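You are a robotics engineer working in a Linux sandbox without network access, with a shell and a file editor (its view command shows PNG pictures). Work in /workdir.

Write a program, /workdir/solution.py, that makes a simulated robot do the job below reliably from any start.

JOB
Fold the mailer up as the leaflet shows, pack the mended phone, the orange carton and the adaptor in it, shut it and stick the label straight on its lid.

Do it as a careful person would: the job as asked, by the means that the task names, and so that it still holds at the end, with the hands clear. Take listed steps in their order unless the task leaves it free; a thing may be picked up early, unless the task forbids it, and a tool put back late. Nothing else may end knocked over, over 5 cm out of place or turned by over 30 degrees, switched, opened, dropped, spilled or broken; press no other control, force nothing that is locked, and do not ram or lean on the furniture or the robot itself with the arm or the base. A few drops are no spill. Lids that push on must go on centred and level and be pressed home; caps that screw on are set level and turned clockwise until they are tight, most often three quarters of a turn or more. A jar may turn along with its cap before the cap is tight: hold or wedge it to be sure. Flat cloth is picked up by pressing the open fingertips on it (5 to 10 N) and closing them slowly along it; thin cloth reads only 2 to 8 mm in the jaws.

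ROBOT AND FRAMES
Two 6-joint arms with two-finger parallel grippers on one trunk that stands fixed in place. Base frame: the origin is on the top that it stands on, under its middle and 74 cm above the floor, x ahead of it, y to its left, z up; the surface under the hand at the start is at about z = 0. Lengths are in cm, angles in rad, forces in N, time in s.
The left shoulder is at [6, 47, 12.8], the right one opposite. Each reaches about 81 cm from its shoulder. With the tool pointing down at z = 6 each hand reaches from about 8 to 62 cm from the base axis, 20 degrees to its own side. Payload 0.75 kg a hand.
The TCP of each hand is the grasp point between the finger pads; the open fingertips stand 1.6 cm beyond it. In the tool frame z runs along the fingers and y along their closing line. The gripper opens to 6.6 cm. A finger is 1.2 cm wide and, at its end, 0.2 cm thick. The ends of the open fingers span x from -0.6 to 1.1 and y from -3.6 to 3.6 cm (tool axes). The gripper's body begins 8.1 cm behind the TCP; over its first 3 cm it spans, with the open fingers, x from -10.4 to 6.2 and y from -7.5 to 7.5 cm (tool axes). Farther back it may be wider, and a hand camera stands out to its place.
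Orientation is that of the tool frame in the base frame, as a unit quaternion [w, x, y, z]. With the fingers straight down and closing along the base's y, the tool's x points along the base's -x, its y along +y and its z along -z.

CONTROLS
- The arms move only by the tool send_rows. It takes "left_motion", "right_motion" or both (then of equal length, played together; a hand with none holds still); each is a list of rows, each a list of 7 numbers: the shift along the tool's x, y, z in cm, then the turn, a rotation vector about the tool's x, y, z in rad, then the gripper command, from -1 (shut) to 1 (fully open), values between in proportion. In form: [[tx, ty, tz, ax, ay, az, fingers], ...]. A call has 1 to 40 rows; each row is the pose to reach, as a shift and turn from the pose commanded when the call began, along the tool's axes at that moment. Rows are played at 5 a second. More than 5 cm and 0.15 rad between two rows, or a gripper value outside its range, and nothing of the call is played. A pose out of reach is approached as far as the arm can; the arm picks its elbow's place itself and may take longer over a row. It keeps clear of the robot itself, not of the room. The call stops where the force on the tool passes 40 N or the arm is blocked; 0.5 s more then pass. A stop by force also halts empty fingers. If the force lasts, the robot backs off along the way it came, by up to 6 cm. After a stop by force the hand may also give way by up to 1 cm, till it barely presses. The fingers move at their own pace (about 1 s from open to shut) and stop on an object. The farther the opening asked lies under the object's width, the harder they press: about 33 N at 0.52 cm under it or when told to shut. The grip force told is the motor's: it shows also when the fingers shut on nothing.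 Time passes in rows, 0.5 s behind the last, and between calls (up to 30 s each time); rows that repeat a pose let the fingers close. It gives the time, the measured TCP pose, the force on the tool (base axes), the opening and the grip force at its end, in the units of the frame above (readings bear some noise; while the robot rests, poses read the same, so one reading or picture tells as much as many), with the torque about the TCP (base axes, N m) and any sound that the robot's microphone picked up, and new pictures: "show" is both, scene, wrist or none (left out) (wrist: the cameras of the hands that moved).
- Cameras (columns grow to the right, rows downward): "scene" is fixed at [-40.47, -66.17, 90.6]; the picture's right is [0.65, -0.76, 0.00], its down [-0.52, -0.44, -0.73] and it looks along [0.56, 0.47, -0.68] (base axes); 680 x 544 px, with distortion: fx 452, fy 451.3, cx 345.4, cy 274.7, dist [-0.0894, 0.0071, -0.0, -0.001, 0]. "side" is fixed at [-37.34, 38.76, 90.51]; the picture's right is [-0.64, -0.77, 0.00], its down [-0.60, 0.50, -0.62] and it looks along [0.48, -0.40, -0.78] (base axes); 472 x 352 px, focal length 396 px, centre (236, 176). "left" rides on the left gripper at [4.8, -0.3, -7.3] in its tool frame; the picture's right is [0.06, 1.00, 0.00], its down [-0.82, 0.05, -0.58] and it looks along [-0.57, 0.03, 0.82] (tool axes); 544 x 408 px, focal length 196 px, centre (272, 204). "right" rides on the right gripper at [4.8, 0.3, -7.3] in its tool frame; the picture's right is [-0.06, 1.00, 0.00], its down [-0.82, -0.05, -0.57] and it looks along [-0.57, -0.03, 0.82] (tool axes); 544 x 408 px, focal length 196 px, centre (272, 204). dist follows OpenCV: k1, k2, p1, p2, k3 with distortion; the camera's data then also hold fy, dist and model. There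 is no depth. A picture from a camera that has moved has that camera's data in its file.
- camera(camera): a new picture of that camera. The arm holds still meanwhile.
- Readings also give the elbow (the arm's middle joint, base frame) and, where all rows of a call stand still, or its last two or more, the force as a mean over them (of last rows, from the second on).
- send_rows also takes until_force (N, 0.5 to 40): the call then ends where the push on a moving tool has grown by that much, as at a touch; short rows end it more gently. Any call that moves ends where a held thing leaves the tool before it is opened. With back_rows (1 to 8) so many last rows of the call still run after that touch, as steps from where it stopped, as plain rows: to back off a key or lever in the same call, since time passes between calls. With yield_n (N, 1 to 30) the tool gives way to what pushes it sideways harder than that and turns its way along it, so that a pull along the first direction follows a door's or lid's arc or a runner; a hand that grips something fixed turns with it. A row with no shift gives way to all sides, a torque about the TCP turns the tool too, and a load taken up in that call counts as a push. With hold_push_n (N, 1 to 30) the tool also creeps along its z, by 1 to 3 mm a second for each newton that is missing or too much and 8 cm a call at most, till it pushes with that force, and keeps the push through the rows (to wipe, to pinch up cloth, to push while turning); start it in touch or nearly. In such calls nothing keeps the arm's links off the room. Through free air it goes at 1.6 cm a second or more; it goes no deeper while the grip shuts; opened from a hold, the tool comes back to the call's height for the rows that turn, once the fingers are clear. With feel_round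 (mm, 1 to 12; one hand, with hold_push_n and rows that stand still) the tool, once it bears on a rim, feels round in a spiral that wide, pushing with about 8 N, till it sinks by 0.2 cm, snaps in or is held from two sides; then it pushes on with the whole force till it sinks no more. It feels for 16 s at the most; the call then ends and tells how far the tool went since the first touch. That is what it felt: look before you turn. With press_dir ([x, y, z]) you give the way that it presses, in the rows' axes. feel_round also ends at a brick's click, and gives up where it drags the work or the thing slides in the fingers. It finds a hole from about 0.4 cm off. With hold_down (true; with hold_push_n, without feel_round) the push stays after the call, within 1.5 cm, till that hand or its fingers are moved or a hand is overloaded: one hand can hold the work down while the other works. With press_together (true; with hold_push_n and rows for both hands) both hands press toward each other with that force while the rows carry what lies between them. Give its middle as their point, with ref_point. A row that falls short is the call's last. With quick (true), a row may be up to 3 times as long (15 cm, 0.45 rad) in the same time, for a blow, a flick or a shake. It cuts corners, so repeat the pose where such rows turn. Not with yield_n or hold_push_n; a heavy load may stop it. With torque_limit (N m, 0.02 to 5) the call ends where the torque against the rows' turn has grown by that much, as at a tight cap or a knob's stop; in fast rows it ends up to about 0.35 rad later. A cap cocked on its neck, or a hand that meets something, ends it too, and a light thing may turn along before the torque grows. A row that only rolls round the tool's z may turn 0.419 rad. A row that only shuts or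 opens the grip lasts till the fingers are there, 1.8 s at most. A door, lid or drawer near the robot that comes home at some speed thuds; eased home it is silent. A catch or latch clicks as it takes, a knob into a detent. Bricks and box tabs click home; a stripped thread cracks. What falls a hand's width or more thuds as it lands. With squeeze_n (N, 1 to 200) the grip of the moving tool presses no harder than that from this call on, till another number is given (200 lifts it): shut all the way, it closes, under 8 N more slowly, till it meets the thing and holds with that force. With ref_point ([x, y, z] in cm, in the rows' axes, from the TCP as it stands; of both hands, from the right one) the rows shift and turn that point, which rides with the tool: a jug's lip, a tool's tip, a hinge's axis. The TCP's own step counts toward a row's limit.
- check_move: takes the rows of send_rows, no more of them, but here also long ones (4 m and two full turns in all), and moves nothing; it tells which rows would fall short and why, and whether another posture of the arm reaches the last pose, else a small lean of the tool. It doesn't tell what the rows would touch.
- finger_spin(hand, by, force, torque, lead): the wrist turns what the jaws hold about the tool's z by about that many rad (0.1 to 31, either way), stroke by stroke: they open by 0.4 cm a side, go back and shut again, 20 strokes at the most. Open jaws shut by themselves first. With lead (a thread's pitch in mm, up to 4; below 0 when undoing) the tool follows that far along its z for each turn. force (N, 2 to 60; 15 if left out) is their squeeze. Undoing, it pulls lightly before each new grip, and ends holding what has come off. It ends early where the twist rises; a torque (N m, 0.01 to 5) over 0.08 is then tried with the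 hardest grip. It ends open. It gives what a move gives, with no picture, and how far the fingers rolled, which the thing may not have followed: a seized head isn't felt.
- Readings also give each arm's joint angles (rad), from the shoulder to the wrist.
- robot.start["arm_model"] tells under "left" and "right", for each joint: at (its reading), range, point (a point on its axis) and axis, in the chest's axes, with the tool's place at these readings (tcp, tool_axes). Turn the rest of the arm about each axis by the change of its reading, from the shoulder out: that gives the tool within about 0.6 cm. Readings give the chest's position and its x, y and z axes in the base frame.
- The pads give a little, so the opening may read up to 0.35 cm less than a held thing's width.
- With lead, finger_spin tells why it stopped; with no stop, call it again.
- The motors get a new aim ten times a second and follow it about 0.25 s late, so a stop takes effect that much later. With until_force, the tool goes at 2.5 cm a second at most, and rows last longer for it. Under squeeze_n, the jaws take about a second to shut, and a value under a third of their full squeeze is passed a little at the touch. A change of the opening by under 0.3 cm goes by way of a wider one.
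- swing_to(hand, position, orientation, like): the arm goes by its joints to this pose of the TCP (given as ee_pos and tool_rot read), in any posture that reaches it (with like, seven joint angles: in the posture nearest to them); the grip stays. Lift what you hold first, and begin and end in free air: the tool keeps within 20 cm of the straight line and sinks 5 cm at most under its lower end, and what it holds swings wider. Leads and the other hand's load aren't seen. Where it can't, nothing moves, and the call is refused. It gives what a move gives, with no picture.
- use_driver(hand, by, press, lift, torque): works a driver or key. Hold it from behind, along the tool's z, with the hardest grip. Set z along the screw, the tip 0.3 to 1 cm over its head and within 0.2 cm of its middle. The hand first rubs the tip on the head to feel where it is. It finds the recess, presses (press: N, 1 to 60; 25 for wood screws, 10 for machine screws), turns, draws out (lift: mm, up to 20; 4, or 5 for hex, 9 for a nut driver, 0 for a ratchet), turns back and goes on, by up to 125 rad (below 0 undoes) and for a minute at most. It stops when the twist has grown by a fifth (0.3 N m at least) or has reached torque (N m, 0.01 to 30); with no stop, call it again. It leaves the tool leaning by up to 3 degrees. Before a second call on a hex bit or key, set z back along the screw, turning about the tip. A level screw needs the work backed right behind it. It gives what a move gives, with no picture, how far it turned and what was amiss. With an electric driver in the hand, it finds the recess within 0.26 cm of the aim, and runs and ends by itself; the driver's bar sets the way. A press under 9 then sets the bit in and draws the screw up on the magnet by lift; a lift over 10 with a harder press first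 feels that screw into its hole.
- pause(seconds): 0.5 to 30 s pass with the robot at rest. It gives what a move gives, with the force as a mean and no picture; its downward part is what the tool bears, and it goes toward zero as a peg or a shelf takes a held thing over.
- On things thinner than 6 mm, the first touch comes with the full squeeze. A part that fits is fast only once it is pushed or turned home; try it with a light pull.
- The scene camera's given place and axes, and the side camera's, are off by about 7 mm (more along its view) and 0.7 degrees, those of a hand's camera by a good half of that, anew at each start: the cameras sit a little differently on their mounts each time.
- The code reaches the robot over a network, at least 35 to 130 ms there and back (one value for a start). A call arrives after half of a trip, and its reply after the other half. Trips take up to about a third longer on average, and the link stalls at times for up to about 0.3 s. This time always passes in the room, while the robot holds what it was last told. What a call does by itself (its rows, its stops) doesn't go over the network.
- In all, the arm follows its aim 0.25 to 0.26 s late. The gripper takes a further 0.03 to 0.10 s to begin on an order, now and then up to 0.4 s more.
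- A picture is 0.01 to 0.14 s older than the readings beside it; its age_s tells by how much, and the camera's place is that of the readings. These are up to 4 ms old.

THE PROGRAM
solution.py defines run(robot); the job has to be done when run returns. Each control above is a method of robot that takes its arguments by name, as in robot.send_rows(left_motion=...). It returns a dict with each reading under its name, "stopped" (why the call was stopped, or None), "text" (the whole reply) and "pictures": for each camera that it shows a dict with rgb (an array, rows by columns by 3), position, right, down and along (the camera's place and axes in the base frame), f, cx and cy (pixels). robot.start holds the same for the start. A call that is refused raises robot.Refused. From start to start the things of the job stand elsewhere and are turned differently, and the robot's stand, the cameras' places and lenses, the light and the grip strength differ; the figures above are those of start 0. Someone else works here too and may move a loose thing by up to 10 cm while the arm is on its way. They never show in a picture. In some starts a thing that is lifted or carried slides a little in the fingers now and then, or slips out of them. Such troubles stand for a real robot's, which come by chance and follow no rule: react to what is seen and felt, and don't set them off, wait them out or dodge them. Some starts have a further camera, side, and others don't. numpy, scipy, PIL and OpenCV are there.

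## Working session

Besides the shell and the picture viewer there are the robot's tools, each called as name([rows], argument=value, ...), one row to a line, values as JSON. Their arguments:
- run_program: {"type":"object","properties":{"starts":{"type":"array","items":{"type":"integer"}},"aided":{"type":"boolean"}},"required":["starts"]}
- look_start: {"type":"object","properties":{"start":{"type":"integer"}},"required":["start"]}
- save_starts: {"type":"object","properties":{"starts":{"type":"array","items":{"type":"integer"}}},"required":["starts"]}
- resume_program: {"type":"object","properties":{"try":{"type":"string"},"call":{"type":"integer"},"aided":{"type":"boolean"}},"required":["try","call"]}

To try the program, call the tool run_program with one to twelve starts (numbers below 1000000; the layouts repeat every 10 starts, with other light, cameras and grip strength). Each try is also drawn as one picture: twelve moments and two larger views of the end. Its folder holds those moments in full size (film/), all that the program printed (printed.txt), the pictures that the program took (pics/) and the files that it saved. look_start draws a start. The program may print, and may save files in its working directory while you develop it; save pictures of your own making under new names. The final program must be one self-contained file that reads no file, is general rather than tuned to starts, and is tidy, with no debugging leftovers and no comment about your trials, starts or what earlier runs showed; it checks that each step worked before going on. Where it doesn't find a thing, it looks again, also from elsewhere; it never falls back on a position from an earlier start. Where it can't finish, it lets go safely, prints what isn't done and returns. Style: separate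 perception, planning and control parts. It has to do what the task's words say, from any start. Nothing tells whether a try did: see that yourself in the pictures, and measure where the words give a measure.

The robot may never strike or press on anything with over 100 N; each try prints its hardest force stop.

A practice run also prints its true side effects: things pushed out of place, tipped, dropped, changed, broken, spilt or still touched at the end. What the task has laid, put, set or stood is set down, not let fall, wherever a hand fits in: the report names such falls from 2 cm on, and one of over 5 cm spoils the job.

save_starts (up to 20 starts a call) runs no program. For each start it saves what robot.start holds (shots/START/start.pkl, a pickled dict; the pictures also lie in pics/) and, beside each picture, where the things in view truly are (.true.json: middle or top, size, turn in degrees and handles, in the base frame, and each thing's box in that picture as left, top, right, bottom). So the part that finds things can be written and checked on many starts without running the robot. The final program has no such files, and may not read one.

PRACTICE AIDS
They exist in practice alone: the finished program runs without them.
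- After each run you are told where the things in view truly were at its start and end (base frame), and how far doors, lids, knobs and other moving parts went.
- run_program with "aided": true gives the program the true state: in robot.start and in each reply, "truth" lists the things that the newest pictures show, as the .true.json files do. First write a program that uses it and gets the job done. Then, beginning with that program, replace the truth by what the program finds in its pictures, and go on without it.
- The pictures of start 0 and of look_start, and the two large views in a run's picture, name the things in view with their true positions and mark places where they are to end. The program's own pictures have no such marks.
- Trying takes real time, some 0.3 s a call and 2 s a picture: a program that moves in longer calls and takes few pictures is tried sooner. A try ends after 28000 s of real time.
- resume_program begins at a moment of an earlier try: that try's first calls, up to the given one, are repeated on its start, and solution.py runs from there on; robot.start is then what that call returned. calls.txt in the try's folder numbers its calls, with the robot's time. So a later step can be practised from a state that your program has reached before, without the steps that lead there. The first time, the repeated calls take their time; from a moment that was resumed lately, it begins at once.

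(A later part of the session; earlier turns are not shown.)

```bash
cd /workdir; cat src/20_vision.py src/27_things.py
```

```text
# =============================================================================
# Perception
# =============================================================================

CARD_OVER_TABLE = 0.36  # in log(green / red)


def ramp(values, zero, one):
    return np.clip((values - zero) / (one - zero), 0, 1)


class View:
    """A picture with its lens, its camera's pose and a few colour measures."""

    def __init__(self, picture, name):
        self.name, self.rgb = name, picture["rgb"]
        self.joints = self.opening = None
        axes = np.array([picture["right"], picture["down"], picture["along"]], float).T
        self.pose = Pose(picture["position"], Rotation.from_matrix(axes).as_matrix())
        self.focal = vec(picture["f"], picture.get("fy", picture["f"]))
        self.centre = vec(picture["cx"], picture["cy"]) - 0.5
        self.dist = None if picture.get("dist") is None else np.array(picture["dist"], float)
        smooth = cv2.GaussianBlur(self.rgb.astype(np.float32), (0, 0), 0.7) + 4
        self.red = smooth[..., 0]
        self.green = np.log(smooth[..., 1] / self.red)
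        self.blue = np.log(smooth[..., 2] / self.red)

    @cached_property
    def not_red(self):
        """Near 0 on the red table and near 1 on all else, be it card, robot or thing."""
        return ramp(2 * self.green - self.blue, -0.32, 0.02)

    @cached_property
    def table(self):
        return (self.not_red < 0.45) & (self.red > 50)

    def over_table(self, measure, usual):
        return measure - (np.median(measure[self.table]) if self.table.sum() > 2000 else usual)

    @cached_property
    def yellow(self):
        """log(green / blue), more than the table's."""
        return self.over_table(self.green - self.blue, 0.18)

    @cached_property
    def white(self):
        """Near 1 on what is bright and has no colour, and on the print on it."""
        bright = self.over_table(self.blue + np.log(self.red), 4.5)
        white = ramp(bright, 0.15, 0.5) * ramp(self.yellow, 0.1, -0.04) * ramp(self.yellow, -0.45, -0.3) * self.not_red
        return cv2.morphologyEx(np.float32(white), cv2.MORPH_CLOSE, np.ones((9, 9) if self.name in HANDS else (3, 3)))

    @cached_property
    def card(self):
        return (self.not_red > 0.6) & (self.yellow > 0.08) & (self.red > 55)

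    def project(self, points, pose=None):
        pose = pose or self.pose
        local = (np.asarray(points, float) - pose.p) @ pose.R
        x = local[..., :2] / np.maximum(local[..., 2:], 0.3)
        if self.dist is not None:
            k1, k2, p1, p2, k3 = self.dist
            r2 = np.minimum((x * x).sum(-1, keepdims=True), 2.0)
            x = (x * (1 + k1 * r2 + k2 * r2 ** 2 + k3 * r2 ** 3)
                 + 2 * x[..., :1] * x[..., 1:] * [p1, p2] + (r2 + 2 * x * x) * [p2, p1])
        return x * self.focal + self.centre

    def depth(self, points, pose=None):
        pose = pose or self.pose
        return (np.asarray(points, float) - pose.p) @ pose.R[:, 2]

    def normals(self, points, along, outward, pose=None):
        """Pixels of edge points, and the edges' outward normals in the picture."""
        pixels = self.project(points, pose)
        tangent = self.project(points + 0.05 * along, pose) - pixels
        tangent /= np.linalg.norm(tangent, axis=1, keepdims=True) + 1e-9
        normal = np.c_[tangent[:, 1], -tangent[:, 0]]
        side = ((self.project(points + 0.05 * outward, pose) - pixels) * normal).sum(1)
        return pixels, normal * np.sign(side)[:, None]


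def sample(image, pixels, outside=np.nan):
    return map_coordinates(image, [pixels[..., 1], pixels[..., 0]], order=1, cval=outside)


def best_step(response, offsets):
    """For each row of edge responses: the strongest one's offset, and its strength."""
    rows = np.arange(len(response))
    liking = np.exp(-0.5 * (offsets / offsets[-1]) ** 2)
    k = np.clip((response * liking).argmax(1), 1, len(offsets) - 2)
    a, b, c = response[rows, k - 1], response[rows, k], response[rows, k + 1]
    fraction = np.clip(0.5 * (a - c) / np.minimum(a - 2 * b + c, -1e-6), -1, 1)
    return offsets[k] + fraction * (offsets[1] - offsets[0]), b


def robust_fit(residuals, x, noise, prior_information, rounds=4):
    """Gauss-Newton with outliers played down and a zero-mean prior on x."""
    for _ in range(rounds):
        r, jac = jacobian(residuals, x)
        weight = 0.25 / noise ** 2 / (1 + (r / (2 * noise)) ** 2) ** 2
        information = jac.T @ (jac * weight[:, None])
        x = x - np.linalg.solve(information + prior_information, jac.T @ (weight * r) + prior_information @ x)
    return x, information, residuals(x)


# ---- the hand camera's mount, from the fingers that it sees ----

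def finger_edges(opening):
    """Points on the fingers' outlines in the TCP frame, with the edges' directions and outsides."""
    rows = []
    for s in (1, -1):
        inner, outer = opening / 2 + 0.05, opening / 2 + FINGER_END
        rows += [((x, s * inner, 0), (1, 0, 0), (0, -s, 1)) for x in np.linspace(-0.25, 0.25, 5)]
        for start, along, outward, length in (((-0.5, s * inner, 0), (-0.306, s * 0.073, -1), (-1, -s, 0), 3.5),
                                              ((0.5, s * outer, 0), (0.233, s * 0.343, -1), (1, s * 0.3, 0.5), 2.5)):
            rows += [(start + t * vec(*along), along, outward) for t in np.linspace(0.4, length, 10)]
    points, along, outward = (np.array(column, float) for column in zip(*rows))
    return TIP @ points, along, outward


def fit_mount(views, mount):
    """The mount's error, from pictures taken with the fingers open."""
    view = views[0]
    red = np.max([v.red for v in views], axis=0)
    points, along, outward = finger_edges(view.opening)
    prior = np.diag(ArmModel.SPREAD[11:] ** -2.0)
    best = None
    for lead in (0.0, 1.3, -1.3):
        x = np.r_[lead * mount.R[:, 2], 0, 0, 0]
        for reach, noise in ((30, 8), (24, 4), (12, 2), (6, 1), (3, 0.5), (3, 0.3)):
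            pixels, normal = view.normals(points, along, outward, mount.nudged(x))
            offsets = np.arange(-reach - 1, reach + 1.1, 0.5)
            profile = sample(red, pixels[:, None] + normal[:, None] * offsets[:, None], 0)
            offset, strength = best_step(profile[:, 4:] - profile[:, :-4], offsets[2:-2])
            found, normal = pixels + normal * offset[:, None], normal * (strength > 20)[:, None]
            x, _, r = robust_fit(lambda d: ((view.project(points, mount.nudged(d)) - found) * normal).sum(1),
                                 x, noise, prior)
        share = np.mean((np.abs(r) < 0.8) & (strength > 20))
        if best is None or share > best[1]:
            best = x, share
    return best


# ---- the flat blank ----

def top_view(view, centre, half, scale, z):
    """Pixels of the picture that show a square of the plane at height z."""
    ticks = np.arange(-half, half, 1 / scale)
    grid = np.stack(np.broadcast_arrays(centre[0] + ticks[None, :], centre[1] + ticks[:, None], z), -1)
    pixels = view.project(grid)
    pixels[view.depth(grid) < 2] = -10
    return pixels


def table_tone(green):
    """The table's log(green / red), from a mix of table and card pixels."""
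    bins = np.arange(-1.0, 0.3, 0.02)
    counts = np.convolve(np.histogram(green, bins)[0], [1, 2, 3, 2, 1], "same").astype(float)
    gap = round(CARD_OVER_TABLE / 0.02)
    return bins[np.argmax(counts[:-gap] * (counts[gap:] + 0.01 * counts.max()))] + 0.01


def find_blank(views):
    """The flat blank's rough pose, by sliding its shape over the table; None if it fits nowhere."""
    centre, half, scale, size = vec(26, -4), 56, 2, 34
    evidence = np.zeros((2 * half * scale,) * 2)
    for view in views:
        pixels = top_view(view, centre, half, scale, CARD)
        green, red = sample(view.green, pixels), sample(view.red, pixels, 0)
        lit = (red > 80) & np.isfinite(green)
        near = lit[(half - 28) * scale:(half + 28) * scale, (half - 28) * scale:(half + 28) * scale]
        if near.sum() < 2000:
            continue
        green = green - table_tone(green[(half - 28) * scale:(half + 28) * scale,
                                         (half - 28) * scale:(half + 28) * scale][near])
        evidence = evidence + lit * ((np.abs(green - CARD_OVER_TABLE) < 0.1) * 1.0 - (np.abs(green) < 0.15))
    best = None
    for yaw in np.arange(-180, 180, 3.0):
        shape = np.zeros((2 * size * scale + 1,) * 2, np.uint8)
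        for outline in OUTLINES.values():
            corners = ((flat_pose(size, size, yaw) @ outline)[:, :2] * scale * 16).round().astype(np.int32)
            cv2.fillPoly(shape, [corners], 1, shift=4)
        template = 2.0 * shape - cv2.dilate(shape, np.ones((13, 13)))
        scores = cv2.matchTemplate(np.float32(evidence), np.float32(template), cv2.TM_CCORR)
        _, score, _, place = cv2.minMaxLoc(scores)
        score /= np.abs(template).sum()
        if best is None or score > best[1]:
            best = flat_pose(*(centre - half + size + vec(*place) / scale), yaw), score
    DEBUG.append(best[1])
    return best[0] if best[1] > 0.5 else None


ON_RIM = np.all([beside_panel(name, EDGE_POINTS + 0.7 * EDGE_OUTWARD) > 0 for name in PANELS], axis=0)


def fit_camera_to_blank(view, guess, spread):
    """The camera's pose in the flat blank's frame, the information on it, and the edge points matched."""
    rim, along, outward = EDGE_POINTS[ON_RIM], EDGE_ALONG[ON_RIM], EDGE_OUTWARD[ON_RIM]
    prior = np.diag(np.repeat([spread, spread / 25], 3) ** -2.0)
    x = np.zeros(6)
    for reach, noise in ((36, 10), (24, 6), (16, 3), (8, 1.5), (5, 0.7), (3, 0.4)):
        if reach > 8 + 20 * spread:
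            continue
        pose = guess.nudged(x)
        points = rim - np.outer(np.sign(((pose.p - rim) * outward).sum(1)), EZ) * CARD / 2
        pixels, normal = view.normals(points, along, outward, pose)
        offsets = np.arange(-reach - 3, reach + 3.1, 0.5)
        line = pixels[:, None] + normal[:, None] * offsets[:, None]
        green, red = sample(view.green, line), sample(view.red, line, 0)
        drop = green[:, :-12] - green[:, 12:]
        plausible = (red[:, :-12] > 90) & (red[:, 12:] > 70) & (drop > 0.2) & (drop < 0.52)
        offset, strength = best_step(np.where(plausible, green[:, 4:-8] - green[:, 8:-4], 0), offsets[6:-6])
        good = (strength > 0.1) & (view.depth(points, pose) > 3)
        if good.sum() < 30:
            return guess, np.zeros((6, 6)), 0
        found = pixels + normal * offset[:, None]
        x, information, r = robust_fit(
            lambda d: ((view.project(points[good], guess.nudged(d)) - found[good]) * normal[good]).sum(1),
            x, noise, prior)
    return guess.nudged(x), information, int((np.abs(r) < 1).sum())


class Calibration:
    """Joint estimate of both arms' errors and of the blank's pose, from pictures of the blank."""

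    def __init__(self, models, blank):
        self.models, self.blank = models, blank
        self.mounts, self.sightings, self.misfits = {}, [], []

    def add_hand(self, hand, views):
        """Takes in a hand camera's pictures. Tells whether they agree with the estimate."""
        model = self.models[hand]
        error, share = fit_mount(views, model.nominal_mount)
        if share > 0.6:
            self.mounts[hand] = model.values[11:] = error
        for view in views:
            guess = self.blank.inv() @ model.camera(view.joints)
            pose, information, matched = fit_camera_to_blank(view, guess, 1.0 if self.sightings else 2.0)
            if matched >= 50:
                floor = np.diag(np.repeat([0.04, 0.0015], 3) ** 2)
                whitening = np.linalg.cholesky(np.linalg.inv(np.linalg.inv(information + 1e-3 * np.eye(6)) + floor)).T
                self.sightings.append((hand, view.joints, pose, whitening))
                self.misfits = self.solve()
        good = sum(sighting[0] == hand and misfit < 3 for sighting, misfit in zip(self.sightings, self.misfits))
        return share > 0.6 and good >= len(views) - 1

    def fixed_camera(self, view):
        """A fixed camera's corrected pose."""
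        pose, _, _ = fit_camera_to_blank(view, self.blank.inv() @ view.pose, 0.7)
        return self.blank @ pose

    def solve(self):
        """Updates the models and the blank's pose; gives each sighting's misfit in standard deviations."""
        hands = list(self.models)

        def residuals(x):
            values = dict(zip(hands, x[3:].reshape(2, -1)))
            to_blank = flat_pose(*x[:3]).inv()
            seen = [whitening @ (to_blank @ self.models[hand].camera(joints, values[hand])).minus(pose)
                    for hand, joints, pose, whitening in self.sightings]
            mounts = [(values[hand][11:] - error) / np.repeat([0.04, 0.004], 3) for hand, error in self.mounts.items()]
            return np.concatenate(seen + mounts)

        x = np.r_[self.blank.p[:2], self.blank.yaw, np.concatenate([m.values for m in self.models.values()])]
        prior = np.diag(np.r_[[1e-6] * 3, np.tile(ArmModel.SPREAD ** -2.0, 2)])
        for tolerance in (100, 30, 8, 3, 3):
            r, jac = jacobian(residuals, x)
            weight = 1 / (1 + (r / tolerance) ** 2)
            x = x - np.linalg.solve(jac.T @ (jac * weight[:, None]) + prior, jac.T @ (weight * r) + prior @ x)
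        self.blank = flat_pose(*x[:3])
        for hand, values in zip(hands, x[3:].reshape(2, -1)):
            self.models[hand].values = values.copy()
        return np.sqrt((r[:6 * len(self.sightings)].reshape(-1, 6) ** 2).mean(1))



# ---- the things to pack, and the label ----

ON_A_PLANE = (2, 2, 0.01, 0.001, 0.001, 0.3)


def rectangle(back, front, half_width):
    return np.array([(back, -half_width, 0), (front, -half_width, 0), (front, half_width, 0), (back, half_width, 0)], float)


def rim_of(corners, sides=(0, 1, 2, 3), count=14):
    """Points on a rectangle's sides, short of its corners, and the sides' outsides."""
    ends = [(corners[k], corners[(k + 1) % 4]) for k in sides]
    points = [a + (b - a) * share for a, b in ends for share in np.linspace(0.13, 0.87, count)]
    return np.array(points), np.repeat([np.cross(unit(b - a), EZ) for a, b in ends], count, axis=0)


def match_pattern(views, images, centre, half, inside, around, yaws, allowed=None):
    """Where, in the level square round `centre`, the images are high on one rectangle and low in a larger one round it.

    Gives its pose, and the contrast summed over the views.
    """
    scale, size = 3, int(np.linalg.norm(around, axis=1).max()) + 1
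    half += size
    evidence = np.float32(sum(sample(image, top_view(view, centre, half, scale, centre[2]), 0) for view, image in zip(views, images)))
    ticks = np.arange(len(evidence) - 2 * size * scale) / scale - half + size
    mask = allowed and np.uint8(allowed(centre[0] + ticks[None, :], centre[1] + ticks[:, None]))
    best = None
    for yaw in yaws:
        inner, outer = (np.float32(cv2.fillPoly(np.zeros((2 * size * scale + 1,) * 2, np.uint8), [
            ((flat_pose(size, size, yaw) @ corners)[:, :2] * scale * 16).round().astype(np.int32)], 1, shift=4)) for corners in (inside, around))
        ring = outer * (1 - inner)
        scores = cv2.matchTemplate(evidence, inner / inner.sum() - ring / ring.sum(), cv2.TM_CCORR)
        _, score, _, place = cv2.minMaxLoc(scores, mask)
        if best is None or score > best[1]:
            best = flat_pose(*centre[:2] + ticks[list(place)], yaw, centre[2]), score
    return best


def fit_outline(views, images, frame, rim, height, spreads, reaches=(1.3, 0.9, 0.6, 0.5)):
    """Moves a frame until the outline of a block in it lies where the images fall from high to low.

    The rim is that of the block's top. Also gives the share of the outline that was found.
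    """
    points, outward = rim
    x, steps = np.zeros(6), np.linspace(-1.2, 1.2, 49)
    for reach in reaches:
        matches, numbers = [], []
        for view, image in zip(views, images):
            camera = (frame @ Pose().nudged(x)).inv() @ view.pose
            edge = points - height * np.outer(((camera.p - points) * outward).sum(1) > 0, EZ)
            pixels, normal = view.normals(edge, np.cross(EZ, outward), outward, camera)
            width = max(reach * view.focal[0] / max(view.depth(edge, camera).mean(), 4), 2.5)
            inner, outer = (sample(image, pixels[:, None] + normal[:, None] * (width * steps[:, None] + k)) for k in (-1.2, 1.2))
            step, strength = best_step(np.nan_to_num(inner - outer), steps)
            good = (strength > 0.3) & (view.depth(edge, camera) > 2)
            matches.append((view, edge[good], (pixels + normal * width * step[:, None])[good], normal[good] / width))
            numbers.append(np.flatnonzero(good))

        def residuals(d):
            return np.concatenate([((view.project(frame @ Pose().nudged(d) @ edge) - found) * across).sum(1)
                                   for view, edge, found, across in matches])

        x, _, r = robust_fit(residuals, x, 0.3, np.diag(vec(*spreads) ** -2.0))
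    return frame @ Pose().nudged(x), len(set(np.concatenate(numbers)[np.abs(r) < 0.55])) / len(points)


def colour_of(name, view, mailer):
    """Near 1 where a picture has this thing's colour.

    The phone is grey inside a blue frame. In a glare the orange carton is paler than card.
    """
    if name == "phone":
        blue = np.float32(ramp(view.yellow, -0.28, -0.4) * (view.red > 20))
        return np.maximum(ramp(view.yellow, -0.06, -0.2), ramp(view.yellow, 0.02, -0.06) * view.not_red) * cv2.dilate(blue, np.ones((55, 55) if view.name in HANDS else (9, 9)))
    if name == "carton":
        bright, green = view.over_table(np.log(view.red), 5.2), view.over_table(view.green, -0.55)
        orange = ramp(view.yellow, 0.24, 0.36) * ramp(green, 0.22, 0.12) * ramp(bright, -0.5, -0.3)
        pale = np.maximum(ramp(view.yellow, -0.14, -0.06), 0.7 * view.white) * ramp(bright, -0.18, 0)
        apart = 1 - cv2.dilate(covered(view, mailer.edges()), np.ones((15, 15) if view.name in HANDS else (7, 7)))
        return np.maximum(orange, 0.8 * pale * apart) * view.not_red
    return view.white


def among_the_things(x, y):
    return (x > -3) & (x < 54) & (y > -30) & (y < 58) & ((x < 47.5) | (y < 27)) & ((x < 36) | (y > -22))


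def locate_item(name, views, mailer, near=None):
    """A thing that lies flat, anywhere on the table or close to the block `near`; None if it is not seen.

    All pictures may suggest a place, but the hand's pictures have to bear it out.
    """
    size, close = ITEMS[name], [view for view in views if view.name in HANDS]
    top, colours = rectangle(-size[0] / 2, size[0] / 2, size[1] / 2), {view: colour_of(name, view, mailer) for view in views}
    centre, half = (near.pose.p + size[2] / 2 * EZ, 12) if near else (vec(25, 14, size[2]), 44)
    solid = [np.maximum(colours[view], view.not_red * ~view.card) for view in close]
    for group in (views, close):
        guess, contrast = match_pattern(group, [colours[view] for view in group], centre, half, top, top + 1.5 * np.sign(top),
                                        range(0, 180, 6), among_the_things)
        pose, found = max((fit_outline(close, solid, guess @ flat_pose(0, 0, yaw), rim_of(top), size[2], ON_A_PLANE)
                           for yaw in ((0, 30, -30, 90) if name == "adaptor" else (0,))), key=lambda fit: fit[1])
        DEBUG.append((contrast, found))
        if contrast > 0.5 and found > 0.65:
            return Block(pose.shifted(-size[2] / 2 * EZ), size)
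    return None


def lies_in_box(name, view, mailer):
    """Whether a picture from above the open box shows this thing on its floor."""
    def inside(x, y):
        local = mailer.pose.inv() @ np.stack(np.broadcast_arrays(x, y, 0), -1)
        return (np.abs(local[..., :2]) < (HALF_DEPTH - 1.5, HALF_WIDTH - 2.5)).all(-1)

    size = ITEMS[name]
    top = rectangle(-size[0] / 2, size[0] / 2, size[1] / 2)
    _, contrast = match_pattern([view], [colour_of(name, view, mailer)], mailer.pose @ vec(0, 0, CARD + size[2]), 10,
                                top, top + 1.5 * np.sign(top), range(0, 180, 10), inside)
    DEBUG.append((contrast,))
    return contrast > 0.3


def locate_label(views, near=None):
    """The label's pose on its feeder, with x away from the end that overhangs; None if it is not seen.

    The overhanging end may be bent, so only the rest counts.
    """
    views = [view for view in views if view.name in HANDS]
    images, rest = [view.white for view in views], rectangle(-1.2, LABEL[0] / 2, LABEL[1] / 2)
    on_dark = [view.white - 0.5 * (1 - view.white) * view.not_red * ~view.card for view in views]
    centre, half, yaws = (near.p, 4, near.yaw + np.arange(-20, 21, 4)) if near else (vec(25, -38, FEEDER[2]), 22, range(-80, 81, 5))
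    guess, contrast = match_pattern(views, on_dark, centre, half, rest, rectangle(-1.2, 9, FEEDER[1] / 2 - 0.5), yaws)
    pose, found = fit_outline(views, images, guess, rim_of(rest, (0, 1, 2)), 0, ON_A_PLANE)
    DEBUG.append((contrast, found))
    return pose if contrast > 0.9 and found > 0.75 else None


def locate_held_label(views, tip):
    """How far the label stands out of the fingers, and its shift and turn between them; None if it is not there."""
    images, flat = [view.white for view in views], tip @ Pose(R=np.column_stack([EZ, EX, EY]))
    fits = [(*fit_outline(views, images, flat @ Pose(R=turn(EY, -LABEL_DROOP)), rim_of(rectangle(0.5, free, LABEL[1] / 2), (0, 1, 2)),
                          0, (1.5, 1.5, 0.2, 0.06, 0.1, 0.2), (1.2, 0.7, 0.4, 0.25)), free) for free in (5.5, 7, 8.5)]
    pose, found, free = max(fits, key=lambda fit: fit[1] + 0.02 * fit[2])
    held = flat.inv() @ pose
    DEBUG.append((found, held.p, np.degrees(logm(held.R))))
    return (free + held.p[0], Pose((held.p[1], 0, 0), turn(EY, held.yaw))) if found > 0.7 else None


def locate_stuck_label(views, lid):
    """The label's pose in the frame `lid`, which is where it should lie; None if it does not lie flat there."""
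    images, whole = [view.white for view in views], rectangle(-LABEL[0] / 2, LABEL[0] / 2, LABEL[1] / 2)
    guess, _ = match_pattern(views, images, lid.p, 5, whole, whole + 1.5 * np.sign(whole), lid.yaw + np.arange(-40, 41, 5))
    pose, found = fit_outline(views, images, guess, rim_of(whole), 0, (2, 2, 0.3, 0.02, 0.02, 0.3))
    DEBUG.append((found,))
    return lid.inv() @ pose if found > 0.7 else None


DEBUG = []
```

```bash
cd /workdir; cat src/00_head.py src/10_model.py src/25_track.py
```

```text
"""Fold a roll-end mailer, pack three things in it, shut it and label it.

The file has six parts: geometry, models, perception, planning, control and the job.
Lengths are in cm, forces in N, panel angles in degrees, joint angles in rad.
"""
import re
from functools import cached_property, partial
from itertools import product

import cv2
import numpy as np
from scipy.ndimage import map_coordinates
from scipy.spatial.distance import cdist
from scipy.spatial.transform import Rotation


class Failed(Exception):
    """A step could not be done."""


# =============================================================================
# Geometry
# =============================================================================

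EX, EY, EZ = np.eye(3)


def vec(*values):
    return np.array(values, float)


def unit(v):
    v = np.asarray(v, float)
    return v / np.linalg.norm(v)


def expm(rotvec):
    """Rotation matrix of a rotation vector."""
    angle = np.sqrt(rotvec @ rotvec)
    if angle < 1e-12:
        return np.eye(3)
    x, y, z = rotvec / angle
    k = np.array([[0, -z, y], [z, 0, -x], [-y, x, 0]])
    return np.eye(3) + np.sin(angle) * k + (1 - np.cos(angle)) * k @ k


def logm(matrix):
    """Rotation vector of a rotation matrix."""
    return Rotation.from_matrix(matrix).as_rotvec()


def turn(axis, degrees):
    return expm(unit(axis) * np.radians(degrees))


def sind(degrees):
    return np.sin(np.radians(degrees))


def cosd(degrees):
    return np.cos(np.radians(degrees))


def heading(v):
    return np.degrees(np.arctan2(v[1], v[0]))


def wrap(degrees, period=360.0):
    return (degrees + period / 2) % period - period / 2


class Pose:
    """A rigid transform: rotation R, then shift p."""

    def __init__(self, p=(0, 0, 0), R=np.eye(3)):
        self.p, self.R = np.array(p, float), np.array(R, float)

    def __matmul__(self, other):
        if isinstance(other, Pose):
            return Pose(self.p + self.R @ other.p, self.R @ other.R)
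        return np.asarray(other, float) @ self.R.T + self.p

    def inv(self):
        return Pose(-self.R.T @ self.p, self.R.T)

    def shifted(self, shift):
        return Pose(self.p + shift, self.R)

    def nudged(self, delta):
        """Shifted by delta[:3] and turned about its own origin by delta[3:]."""
        return Pose(self.p + delta[:3], expm(delta[3:]) @ self.R)

    def minus(self, other):
        """The nudge that takes the other pose to this one."""
        return np.r_[self.p - other.p, logm(self.R @ other.R.T)]

    @property
    def yaw(self):
        return heading(self.R[:, 0])


def flat_pose(x, y, yaw, z=0.0):
    return Pose((x, y, z), turn(EZ, yaw))


def hinge(point, axis, degrees):
    """The transform that turns about a line."""
    rot = turn(axis, degrees)
    return Pose(point - rot @ np.asarray(point, float), rot)


def jacobian(function, x, step=1e-5):
    value = function(x)
    return value, np.array([(function(x + d) - value) / step for d in np.eye(len(x)) * step]).T


# =============================================================================
# Models: the mailer, the gripper and the arms
# =============================================================================

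# The mailer's frame has its origin under the middle of the base, x (u) towards
# the lid, y (v) to the left and z up.
CARD = 0.3
HALF_DEPTH, HALF_WIDTH, WALL = 6.15, 10.3, 7.1
LID_LENGTH, LID_HALF_WIDTH = 11.95, 9.2
SIDES = {"L": 1, "R": -1}


def _make_panels():
    """name: (parent, point on the crease, its axis, outline in the flat blank).

    The base's own angle tips the whole mailer up about the base's back edge.
    """
    panels = {
        "base": (None, (6.15, 0), (0, 1), [(-6.15, -10.3), (6.15, -10.3), (6.15, 10.3), (-6.15, 10.3)]),
        "front": ("base", (-6.15, 0), (0, 1),
                  [(-6.15, -10), (-6.15, 10), (-13.25, 10), (-13.25, 1.1), (-12.5, 0.8),
                   (-12.15, 0), (-12.5, -0.8), (-13.25, -1.1), (-13.25, -10)]),
        "back": ("base", (6.15, 0), (0, -1), [(6.15, -10), (13.25, -10), (13.25, 10), (6.15, 10)]),
        "lid": ("back", (13.25, 0), (0, -1), [(13.25, -9.2), (25.2, -9.2), (25.2, 9.2), (13.25, 9.2)]),
        "tuck": ("lid", (25.2, 0), (0, -1),
                 [(25.2, -8.8), (29.9, -8.8), (31.25, -8.2), (31.8, -6.8), (31.8, 6.8),
                  (31.25, 8.2), (29.9, 8.8), (25.2, 8.8)]),
    }
    ear = [(6.5, 10), (13.0, 10), (12.85, 13.2), (11.45, 15.7), (6.9, 15.7), (6.5, 15.2)]
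    wing = [(13.6, 9.2), (24.5, 9.2), (22.4, 15.4), (18.6, 15.4), (16.6, 14.2), (15.1, 12.75), (14.1, 11.2)]
    for side, s in SIDES.items():
        def add(name, parent, crease, outline, su=1):
            mirrored = [(su * u, s * v) for u, v in outline][::s * su]
            panels[name + side] = (parent, (0, s * crease), (s, 0), mirrored)
        add("outer", "base", 10.3, [(-6.27, 10.3), (6.27, 10.3), (6.27, 17.4), (-6.27, 17.4)])
        add("top", "outer" + side, 17.4, [(-5.85, 17.4), (5.85, 17.4), (5.85, 18.1), (-5.85, 18.1)])
        add("inner", "top" + side, 18.1, [(-5.85, 18.1), (5.85, 18.1), (5.55, 24.95), (-5.55, 24.95)])
        add("frontear", "front", 10.0, ear, -1)
        add("backear", "back", 10.0, ear)
        add("wing", "lid", 9.2, wing)
    return panels


PANELS = _make_panels()
OUTLINES = {name: np.array([(u, v, CARD / 2) for u, v in panel[3]]) for name, panel in PANELS.items()}


def panel_poses(angles):
    """For each panel the transform from the flat blank to its folded place."""
    poses = {}
    for name, (parent, point, axis, _) in PANELS.items():
        poses[name] = poses[parent] if parent else Pose()
        if angles.get(name):
            poses[name] = poses[name] @ hinge(vec(*point, CARD / 2), vec(*axis, 0), angles[name])
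    return poses


def _edge_samples():
    """Points along all panels' outlines, with the edge's direction, its outside and its panel's number."""
    rows = []
    for k, outline in enumerate(OUTLINES.values()):
        for a, b in zip(outline, np.roll(outline, -1, 0)):
            count = round(np.linalg.norm(b - a) / 0.6)
            rows += [(a + (b - a) * (i + 0.5) / count, unit(b - a), k) for i in range(count)]
    points, along, owner = (np.array(column) for column in zip(*rows))
    return points, along, np.cross(along, EZ), owner


EDGE_POINTS, EDGE_ALONG, EDGE_OUTWARD, EDGE_OWNER = _edge_samples()


def _distance_map(outline, cell=0.1, border=8):
    """The distance from a panel on a grid in its plane, the grid's first corner and its cell."""
    corner = outline[:, :2].min(0) - border
    outside = np.ones(((outline[:, :2].max(0) + border - corner) / cell).astype(int)[::-1], np.uint8)
    cv2.fillPoly(outside, [((outline[:, :2] - corner) / cell).round().astype(np.int32)], 0)
    return cv2.distanceTransform(outside, cv2.DIST_L2, 5) * cell, corner, cell


DISTANCE_MAPS = {name: _distance_map(outline) for name, outline in OUTLINES.items()}


def beside_panel(name, points):
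    """How far points of the flat blank's frame lie beside a panel, seen from above."""
    distances, corner, cell = DISTANCE_MAPS[name]
    index = np.clip((points[..., :2] - corner) / cell + 0.5, 0, vec(*distances.shape[::-1]) - 1).astype(int)
    return distances[index[..., 1], index[..., 0]]


def folded_edges(angles):
    """The panels' edge points in the mailer's frame."""
    poses = panel_poses(angles).values()
    return np.vstack([pose @ EDGE_POINTS[EDGE_OWNER == k] for k, pose in enumerate(poses)])


# Length, width and height of the things to pack (the adaptor without its pins), of the label and of its feeder.
ITEMS = {"phone": vec(11.4, 4.8, 1.6), "carton": vec(6.6, 4.6, 1.6), "adaptor": vec(4.6, 3.8, 2.1)}
LABEL = vec(9.0, 6.0, 0.0)
FEEDER = vec(12.0, 12.0, 7.5)
FEEDER_BEHIND_LABEL, OVERHANG, LABEL_DROOP = 3.8, 2.4, 7


class Block:
    """A box, by the pose of its middle and its size."""

    def __init__(self, pose, size):
        self.pose, self.size = pose, vec(*size)

    @staticmethod
    def standing(x, y, yaw, size):
        return Block(flat_pose(x, y, yaw, size[2] / 2), size)

    def corners(self):
        return self.pose @ (np.array(list(product((-0.5, 0.5), repeat=3))) * self.size)

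    def distances(self, points):
        beyond = np.abs(self.pose.inv() @ points) - self.size / 2
        return np.linalg.norm(np.maximum(beyond, 0), axis=-1) + np.minimum(beyond.max(-1), 0)

    def balls(self):
        """Balls that fill a flat block."""
        radius = self.size[2] / 2 + 0.2
        x, y = (np.linspace(radius - 0.2 - side / 2, side / 2 - radius + 0.2, int(side / 2) + 1) for side in self.size[:2])
        centres = self.pose @ np.array([(a, b, 0) for a in x for b in y])
        return np.c_[centres, np.full(len(centres), radius)]


# Poses of a hand are those of its tip: the point between the fingers' ends.
TIP = Pose((0.23, 0, 1.65))
FULL_OPENING = 6.6
FINGER_HALF_WIDTH, FINGER_END = 0.5, 0.23


def tool_axes(along, camera_side):
    """Tool axes with the fingers along one direction and the camera towards another."""
    z = unit(along)
    x = unit(camera_side - z * (z @ camera_side))
    return np.column_stack([x, np.cross(z, x), z])


DOWN = tool_axes(-EZ, -EX)
JOINTS = [0, 1, 3, 4, 5, 6]
JOINT_STIFFNESS = vec(8000, 26500, 22700, 1000, 3700, 1040)  # N cm / rad


class Chain:
    """An arm's nominal kinematics, as its motors read it."""

    def __init__(self, start, hand):
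        model, chest = start["arm_model"][hand], vec(*start["chest position"])
        self.home = np.array(model["at"])[JOINTS]
        self.limits = np.array(model["range"])[JOINTS]
        self.points = np.array(model["point"])[JOINTS] + chest
        self.axes = np.array([unit(a) for a in np.array(model["axis"])[JOINTS]])
        self.tcp = Pose(chest + model["tcp"], Rotation.from_matrix(np.array(model["tool_axes"]).T).as_matrix())

    def links(self, q):
        """The TCP's pose, and a point and the axis of each joint."""
        rot, shift, points, axes = np.eye(3), np.zeros(3), [], []
        for point, axis, angle in zip(self.points, self.axes, q - self.home):
            points.append(rot @ point + shift)
            axes.append(rot @ axis)
            step = expm(axis * angle)
            shift = shift + rot @ (point - step @ point)
            rot = rot @ step
        return Pose(shift, rot) @ self.tcp, np.array(points), np.array(axes)

    def forward(self, q):
        return self.links(q)[0]

    def inverse(self, goal, seed):
        q = np.array(seed, float)
        for _ in range(80):
            pose, points, axes = self.links(q)
            error = goal.minus(pose) * [1, 1, 1, 20, 20, 20]
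            if np.abs(error).max() < 1e-3:
                break
            jac = np.vstack([np.cross(axes, pose.p - points).T, 20 * axes.T])
            step = np.linalg.solve(jac.T @ jac + 0.01 * np.eye(6), jac.T @ error)
            q += step * min(1.0, 0.3 / np.abs(step).max())
        return q

    def sag_and_play(self, q):
        """Per joint: how far it hangs from its aim, and half the width of its dead band."""
        pose, points, axes = self.links(q)
        lever = np.einsum("ij,ij->i", axes, np.cross(pose @ vec(-1, 0, -11) - points, -EZ))
        sag = vec(0, 0.38 * lever[1], 9.7, 1.1 * lever[3], 0.4 * lever[4], 0)
        play = vec(1.8, 0.29 * abs(lever[1]), 9.0, 3.6, 4.2, 4.5)
        return sag / 1000, play / 1000

    def deflection(self, q, force, depth):
        """How far each joint's aim has to lead it for the hand to push with this force, so far behind its tip."""
        pose, points, axes = self.links(q)
        return np.cross(axes, pose @ (TIP.p - depth * EZ) - points) @ force / JOINT_STIFFNESS


class ArmModel:
    """Where an arm's tip and camera truly are at given motor readings.

    The 17 calibration values are the joints' offsets, a shift and tilt of the
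    arm's foot, and the error of the camera's mount.
    """

    SPREAD = np.r_[[0.015] * 3, [0.04] * 3, [0.25] * 3, [0.005] * 2, [0.6, 0.6, 1.0], [0.006] * 3]

    def __init__(self, chain, mount):
        self.chain, self.nominal_mount = chain, mount
        self.values = np.zeros(17)

    def foot(self, values):
        rot, point = expm(np.r_[values[9:11], 0]), self.chain.points[0]
        return Pose(point - rot @ point + values[6:9], rot)

    def tcp(self, q, values):
        return self.foot(values) @ self.chain.forward(q + values[:6])

    def tip(self, q):
        return self.tcp(q, self.values) @ TIP

    def camera(self, q, values=None):
        values = self.values if values is None else values
        return self.tcp(q, values) @ self.nominal_mount.nudged(values[11:])

    def joints_for(self, tip, seed):
        offsets = self.values[:6]
        return self.chain.inverse(self.foot(self.values).inv() @ tip @ TIP.inv(), seed + offsets) - offsets



# ---- the mailer, in any state of folding ----

TABLE_CORNERS = np.array([(-3, -60, 0), (56, -60, 0), (56, 58, 0), (-3, 58, 0)], float)
NAMES = list(PANELS)


def lineage(name):
    return [name] + lineage(PANELS[name][0]) if name else []


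# Which panels a crease carries, and for each edge point the panel next to it in the flat blank.
CARRIES = np.array([[crease in lineage(name) for name in NAMES] for crease in NAMES])
EDGE_PROBES = EDGE_POINTS + 0.7 * EDGE_OUTWARD
EDGE_NEIGHBOUR = np.argmin([beside_panel(name, EDGE_PROBES) for name in NAMES], axis=0)


def fill_outline(image, view, points, scale):
    """Paints a flat polygon, given by many points on its outline."""
    pixels = view.project(points[view.depth(points) > 0.5])
    if len(pixels) > 2:
        cv2.fillPoly(image, [(((pixels + 0.5) / scale - 0.5) * 8).astype(np.int32)], 1, shift=3)


def covered(view, edges, scale=1):
    """The pixels that show the mailer, given its edge points."""
    mask = np.zeros((view.red.shape[0] // scale, view.red.shape[1] // scale), np.uint8)
    for points in np.split(edges, np.flatnonzero(np.diff(EDGE_OWNER)) + 1):
        fill_outline(mask, view, points, scale)
    return mask


class Silhouette:
    """A small picture of where a view shows card (+) and where it shows the table (-), in cm² a pixel."""

    def __init__(self, view):
        self.view = view
        self.scale, self.area = (4, 0.08) if view.name in HANDS else (2, 0.25)
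        height, width = view.red.shape
        before_table = np.zeros((height, width), np.uint8)
        rim = np.linspace(TABLE_CORNERS, np.roll(TABLE_CORNERS, -1, 0), 150, axis=1).reshape(-1, 3)
        fill_outline(before_table, view, rim, 1)
        evidence = (view.card & (view.yellow < 0.5)) * np.float32(before_table) - view.table
        self.evidence = self.area * cv2.resize(evidence, (width // self.scale, height // self.scale), interpolation=cv2.INTER_AREA)

    def score(self, edges):
        return self.evidence[covered(self.view, edges, self.scale) > 0].sum()

    def misfit(self, edges):
        """The area that is clearly not as these edges say."""
        mask, margin = covered(self.view, edges, self.scale), np.ones((3, 3))
        return (np.maximum(-self.evidence, 0)[cv2.erode(mask, margin) > 0].sum()
                + np.maximum(cv2.erode(self.evidence, margin), 0)[cv2.dilate(mask, margin) == 0].sum())


class Shape:
    """The mailer's edges and creases in the base frame."""

    def __init__(self, pose, angles):
        self.poses = [pose @ panel for panel in panel_poses(angles).values()]
        self.turns, self.shifts = np.array([p.R for p in self.poses]), np.array([p.p for p in self.poses])
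        self.points = self.carry(EDGE_POINTS, EDGE_OWNER)
        self.along, self.outward = (self.carry(v, EDGE_OWNER) - self.shifts[EDGE_OWNER] for v in (EDGE_ALONG, EDGE_OUTWARD))
        self.across = self.turns[EDGE_OWNER, :, 2]

    def carry(self, points, panels):
        return np.einsum("nij,nj->ni", self.turns[panels], points) + self.shifts[panels]

    def visible(self, eye):
        """Which edge points are neither on a flat crease nor behind a panel."""
        seen = ON_RIM | (np.linalg.norm(self.carry(EDGE_PROBES, EDGE_NEIGHBOUR) - self.carry(EDGE_PROBES, EDGE_OWNER), axis=1) > 0.3)
        for name, pose in zip(NAMES, self.poses):
            start, ends = pose.inv() @ eye - CARD / 2 * EZ, pose.inv() @ self.points - CARD / 2 * EZ
            behind = ends[:, 2] * np.sign(start[2]) < -0.1
            hits = start + (ends[behind] - start) * (start[2] / (start[2] - ends[behind, 2]))[:, None]
            seen[behind] &= beside_panel(name, hits) > 0
        return seen

    def motions(self):
        """How each edge point moves for a degree more in each crease."""
        creases = [(pose @ vec(*point, CARD / 2), pose.R @ vec(*axis, 0)) for pose, (_, point, axis, _) in zip(self.poses, PANELS.values())]
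        return np.array([np.radians(np.cross(axis, self.points - point)) * carries[EDGE_OWNER, None]
                         for (point, axis), carries in zip(creases, CARRIES)])


def match_edges(view, camera, shape, reach):
    """Looks for the mailer's edges within `reach` cm of where they should be.

    Gives the numbers of the points found, the direction in which each tells
    something, how far off it is that way, and its trust.
    """
    chosen = np.flatnonzero(shape.visible(camera.p) & (view.depth(shape.points, camera) > 3))
    points, along, outward, across = (v[chosen] for v in (shape.points, shape.along, shape.outward, shape.across))
    rays = points - camera.p
    way = np.cross(along, rays)
    way *= (np.sign((way * outward).sum(1)) / np.linalg.norm(way, axis=1))[:, None]
    points = points + across * CARD / 2 * np.sign((way * across).sum(1))[:, None]
    pixels, normal = view.normals(points, along, way, camera)
    per_cm = ((view.project(points + 0.05 * way, camera) - pixels) * normal).sum(1) / 0.05
    pitch = np.maximum(0.5, per_cm * reach / 24)
    steps = np.arange(-30, 31)
    line = pixels[:, None] + normal[:, None] * (pitch[:, None] * steps)[..., None]
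    not_red, light = sample(view.not_red, line, 0), np.log(sample(view.red, line, 1))
    card, table = sample(np.float32(view.card), line, 0) > 0.5, sample(np.float32(view.table), line, 0) > 0.5
    outline = (not_red[:, 4:-8] - not_red[:, 8:-4]) * (card[:, :-12] & table[:, 12:])
    shading = np.minimum(np.abs(light[:, 4:-8] - light[:, 8:-4]), 0.3) * (card[:, :-12] & card[:, 12:])
    near = np.exp(-0.5 * (pitch[:, None] * steps[6:-6] / np.maximum(per_cm * reach, 2)[:, None]) ** 4)
    step, strength = best_step(np.maximum(outline, shading) * near, steps[6:-6])
    trust = np.where((outline * near).max(1, initial=0) > 0.2, 1.0, 0.3) * (strength > 0.08) / (0.1 ** 2 + (0.6 / per_cm) ** 2)
    keep = (trust > 0) & (np.linalg.norm(np.cross(along, rays), axis=1) > 0.3 * np.linalg.norm(rays, axis=1))
    return chosen[keep], way[keep], (step * pitch / per_cm)[keep], trust[keep]


def fit_shape(views, pose, angles, spreads, reaches=(1.5, 1.0, 0.6, 0.4, 0.3)):
    """Pose and angles that fit the pictures' edges best. Each camera may be a little off, too."""
    camera_spreads = [np.repeat((0.12, 0.004) if view.name in HANDS else (0.06, 0.0005), 3) for view in views]
    prior = np.diag(np.concatenate([(1.5, 1.5, 0.1, 0.01, 0.01, 0.08), [spreads[name] for name in NAMES], *camera_spreads]) ** -2.0)
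    start, count = np.array([angles.get(name, 0.0) for name in NAMES]), 6 + len(NAMES)
    x = np.zeros(len(prior))
    for reach in reaches:
        place = pose.nudged(x[:6])
        shape = Shape(place, dict(zip(NAMES, start + x[6:count])))
        motions, rows = shape.motions(), []
        for k, view in enumerate(views):
            own = slice(count + 6 * k, count + 6 * k + 6)
            camera = view.pose.nudged(x[own])
            found, way, off, trust = match_edges(view, camera, shape, reach)
            jac = np.zeros((len(found), len(x)))
            jac[:, :6] = np.c_[way, np.cross(shape.points[found] - place.p, way)]
            jac[:, 6:count] = np.einsum("kni,ni->nk", motions[:, found], way)
            jac[:, own] = -np.c_[way, np.cross(shape.points[found] - camera.p, way)]
            rows.append((jac, off, trust))
        jac, off, trust = (np.concatenate(column) for column in zip(*rows))
        step = np.zeros(len(x))
        for tolerance in (reach, 0.6 * reach, 0.4 * reach, 0.4 * reach):
            weight = 0.3 * trust / (1 + ((off - jac @ step) / tolerance) ** 2) ** 2 / (1 + (reach / 0.6) ** 2)
            step = np.linalg.solve(jac.T @ (jac * weight[:, None]) + prior, jac.T @ (weight * off) - prior @ x)
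        x += step
    place = pose.nudged(x[:6])
    return flat_pose(*place.p[:2], place.yaw), dict(zip(NAMES, start + x[6:count]))


# The angles that a panel may have when nothing holds it, and the shapes (top, inner wall) that a side may spring back to.
FREE_ANGLES = {"back": (0, 100), "front": (0, 100), "base": (0, 30), "lid": (-10, 95), "tuck": (0, 100),
               **{name + side: span for side in SIDES for name, span in (("frontear", (0, 110)), ("backear", (-65, 110)), ("wing", (0, 110)))}}
CURLS = [(0, 0), (12, 8), (25, 25), (45, 58)]


class Mailer:
    """Where the mailer is and how it is folded. Panels in `locked` can no longer move."""

    def __init__(self):
        self.pose, self.angles, self.locked = None, {}, set()
        self.usual_misfit = np.inf

    def lock(self, **angles):
        self.angles.update(angles)
        self.locked.update(angles)

    def is_near(self, place, distance, degrees):
        return np.linalg.norm(self.pose.p - place.p) < distance and abs(wrap(self.pose.yaw - place.yaw)) < degrees

    def edges(self, pose=None, **angles):
        return (pose or self.pose) @ folded_edges({**self.angles, **angles})

    def score(self, silhouettes, pose=None, **angles):
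        edges = self.edges(pose, **angles)
        return sum(silhouette.score(edges) for silhouette in silhouettes)

    def misfit(self, silhouettes):
        return np.mean([each.misfit(self.edges()) for each in silhouettes if each.view.name not in HANDS])

    def choose(self, silhouettes, options):
        """Takes other angles where they explain the pictures clearly better."""
        def merit(angles):
            change = sum(abs(angle - self.angles.get(name, 0.0)) for name, angle in angles.items())
            return self.score(silhouettes, **angles) - min(change / 4, 8)

        self.angles.update(max([{}] + [angles for angles in options if self.locked.isdisjoint(angles)], key=merit))

    def sweep(self, silhouettes, name, low, high):
        self.choose(silhouettes, [{name: angle} for angle in np.arange(low, high, 5.0)])

    def slide(self, silhouettes):
        """Takes another place where that explains the pictures clearly better."""
        for step in (5, 2.5, 2.5, 1.2, 1.2):
            places = [self.pose @ flat_pose(*step * vec(x, y, 3 * yaw)) for x, y, yaw in product((0, -1, 1), repeat=3)]
            self.pose = max(places, key=lambda place: self.score(silhouettes, place) + 4 * (place is places[0]))

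    def refine(self, views, loose=()):
        spreads = {name: 0.3 if name in self.locked else 10 if name in loose else 2.5 for name in NAMES}
        self.pose, angles = fit_shape(views, self.pose, self.angles, spreads)
        self.angles.update({name: angle for name, angle in angles.items() if name not in self.locked})

    def track(self, views, expected):
        """Follows the mailer over a move that should have left the `expected` angles."""
        silhouettes = [Silhouette(view) for view in views]
        before = {name: self.angles.get(name, 0.0) for name in expected}
        self.angles.update(expected)
        self.refine(views, expected)
        for name in sorted(expected, key=NAMES.index):
            self.sweep(silhouettes, name, min(before[name], expected[name]) - 10, max(before[name], expected[name]) + 20)
        self.refine(views, expected)
        if self.misfit(silhouettes) > self.usual_misfit + 12:
            self.search(views)
        self.usual_misfit = self.misfit(silhouettes)

    def search(self, views):
        """Finds the mailer again when it may have been moved or bent in any way."""
        silhouettes = [Silhouette(view) for view in views]
        for _ in range(2):
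            self.slide(silhouettes)
            for s in SIDES:
                self.choose(silhouettes, [{"outer" + s: outer, "top" + s: top, "inner" + s: inner}
                                          for outer in range(0, 76, 15) for top, inner in CURLS])
            for name, span in FREE_ANGLES.items():
                self.sweep(silhouettes, name, *span)
            self.refine(views, NAMES)
        self.usual_misfit = self.misfit(silhouettes)
```

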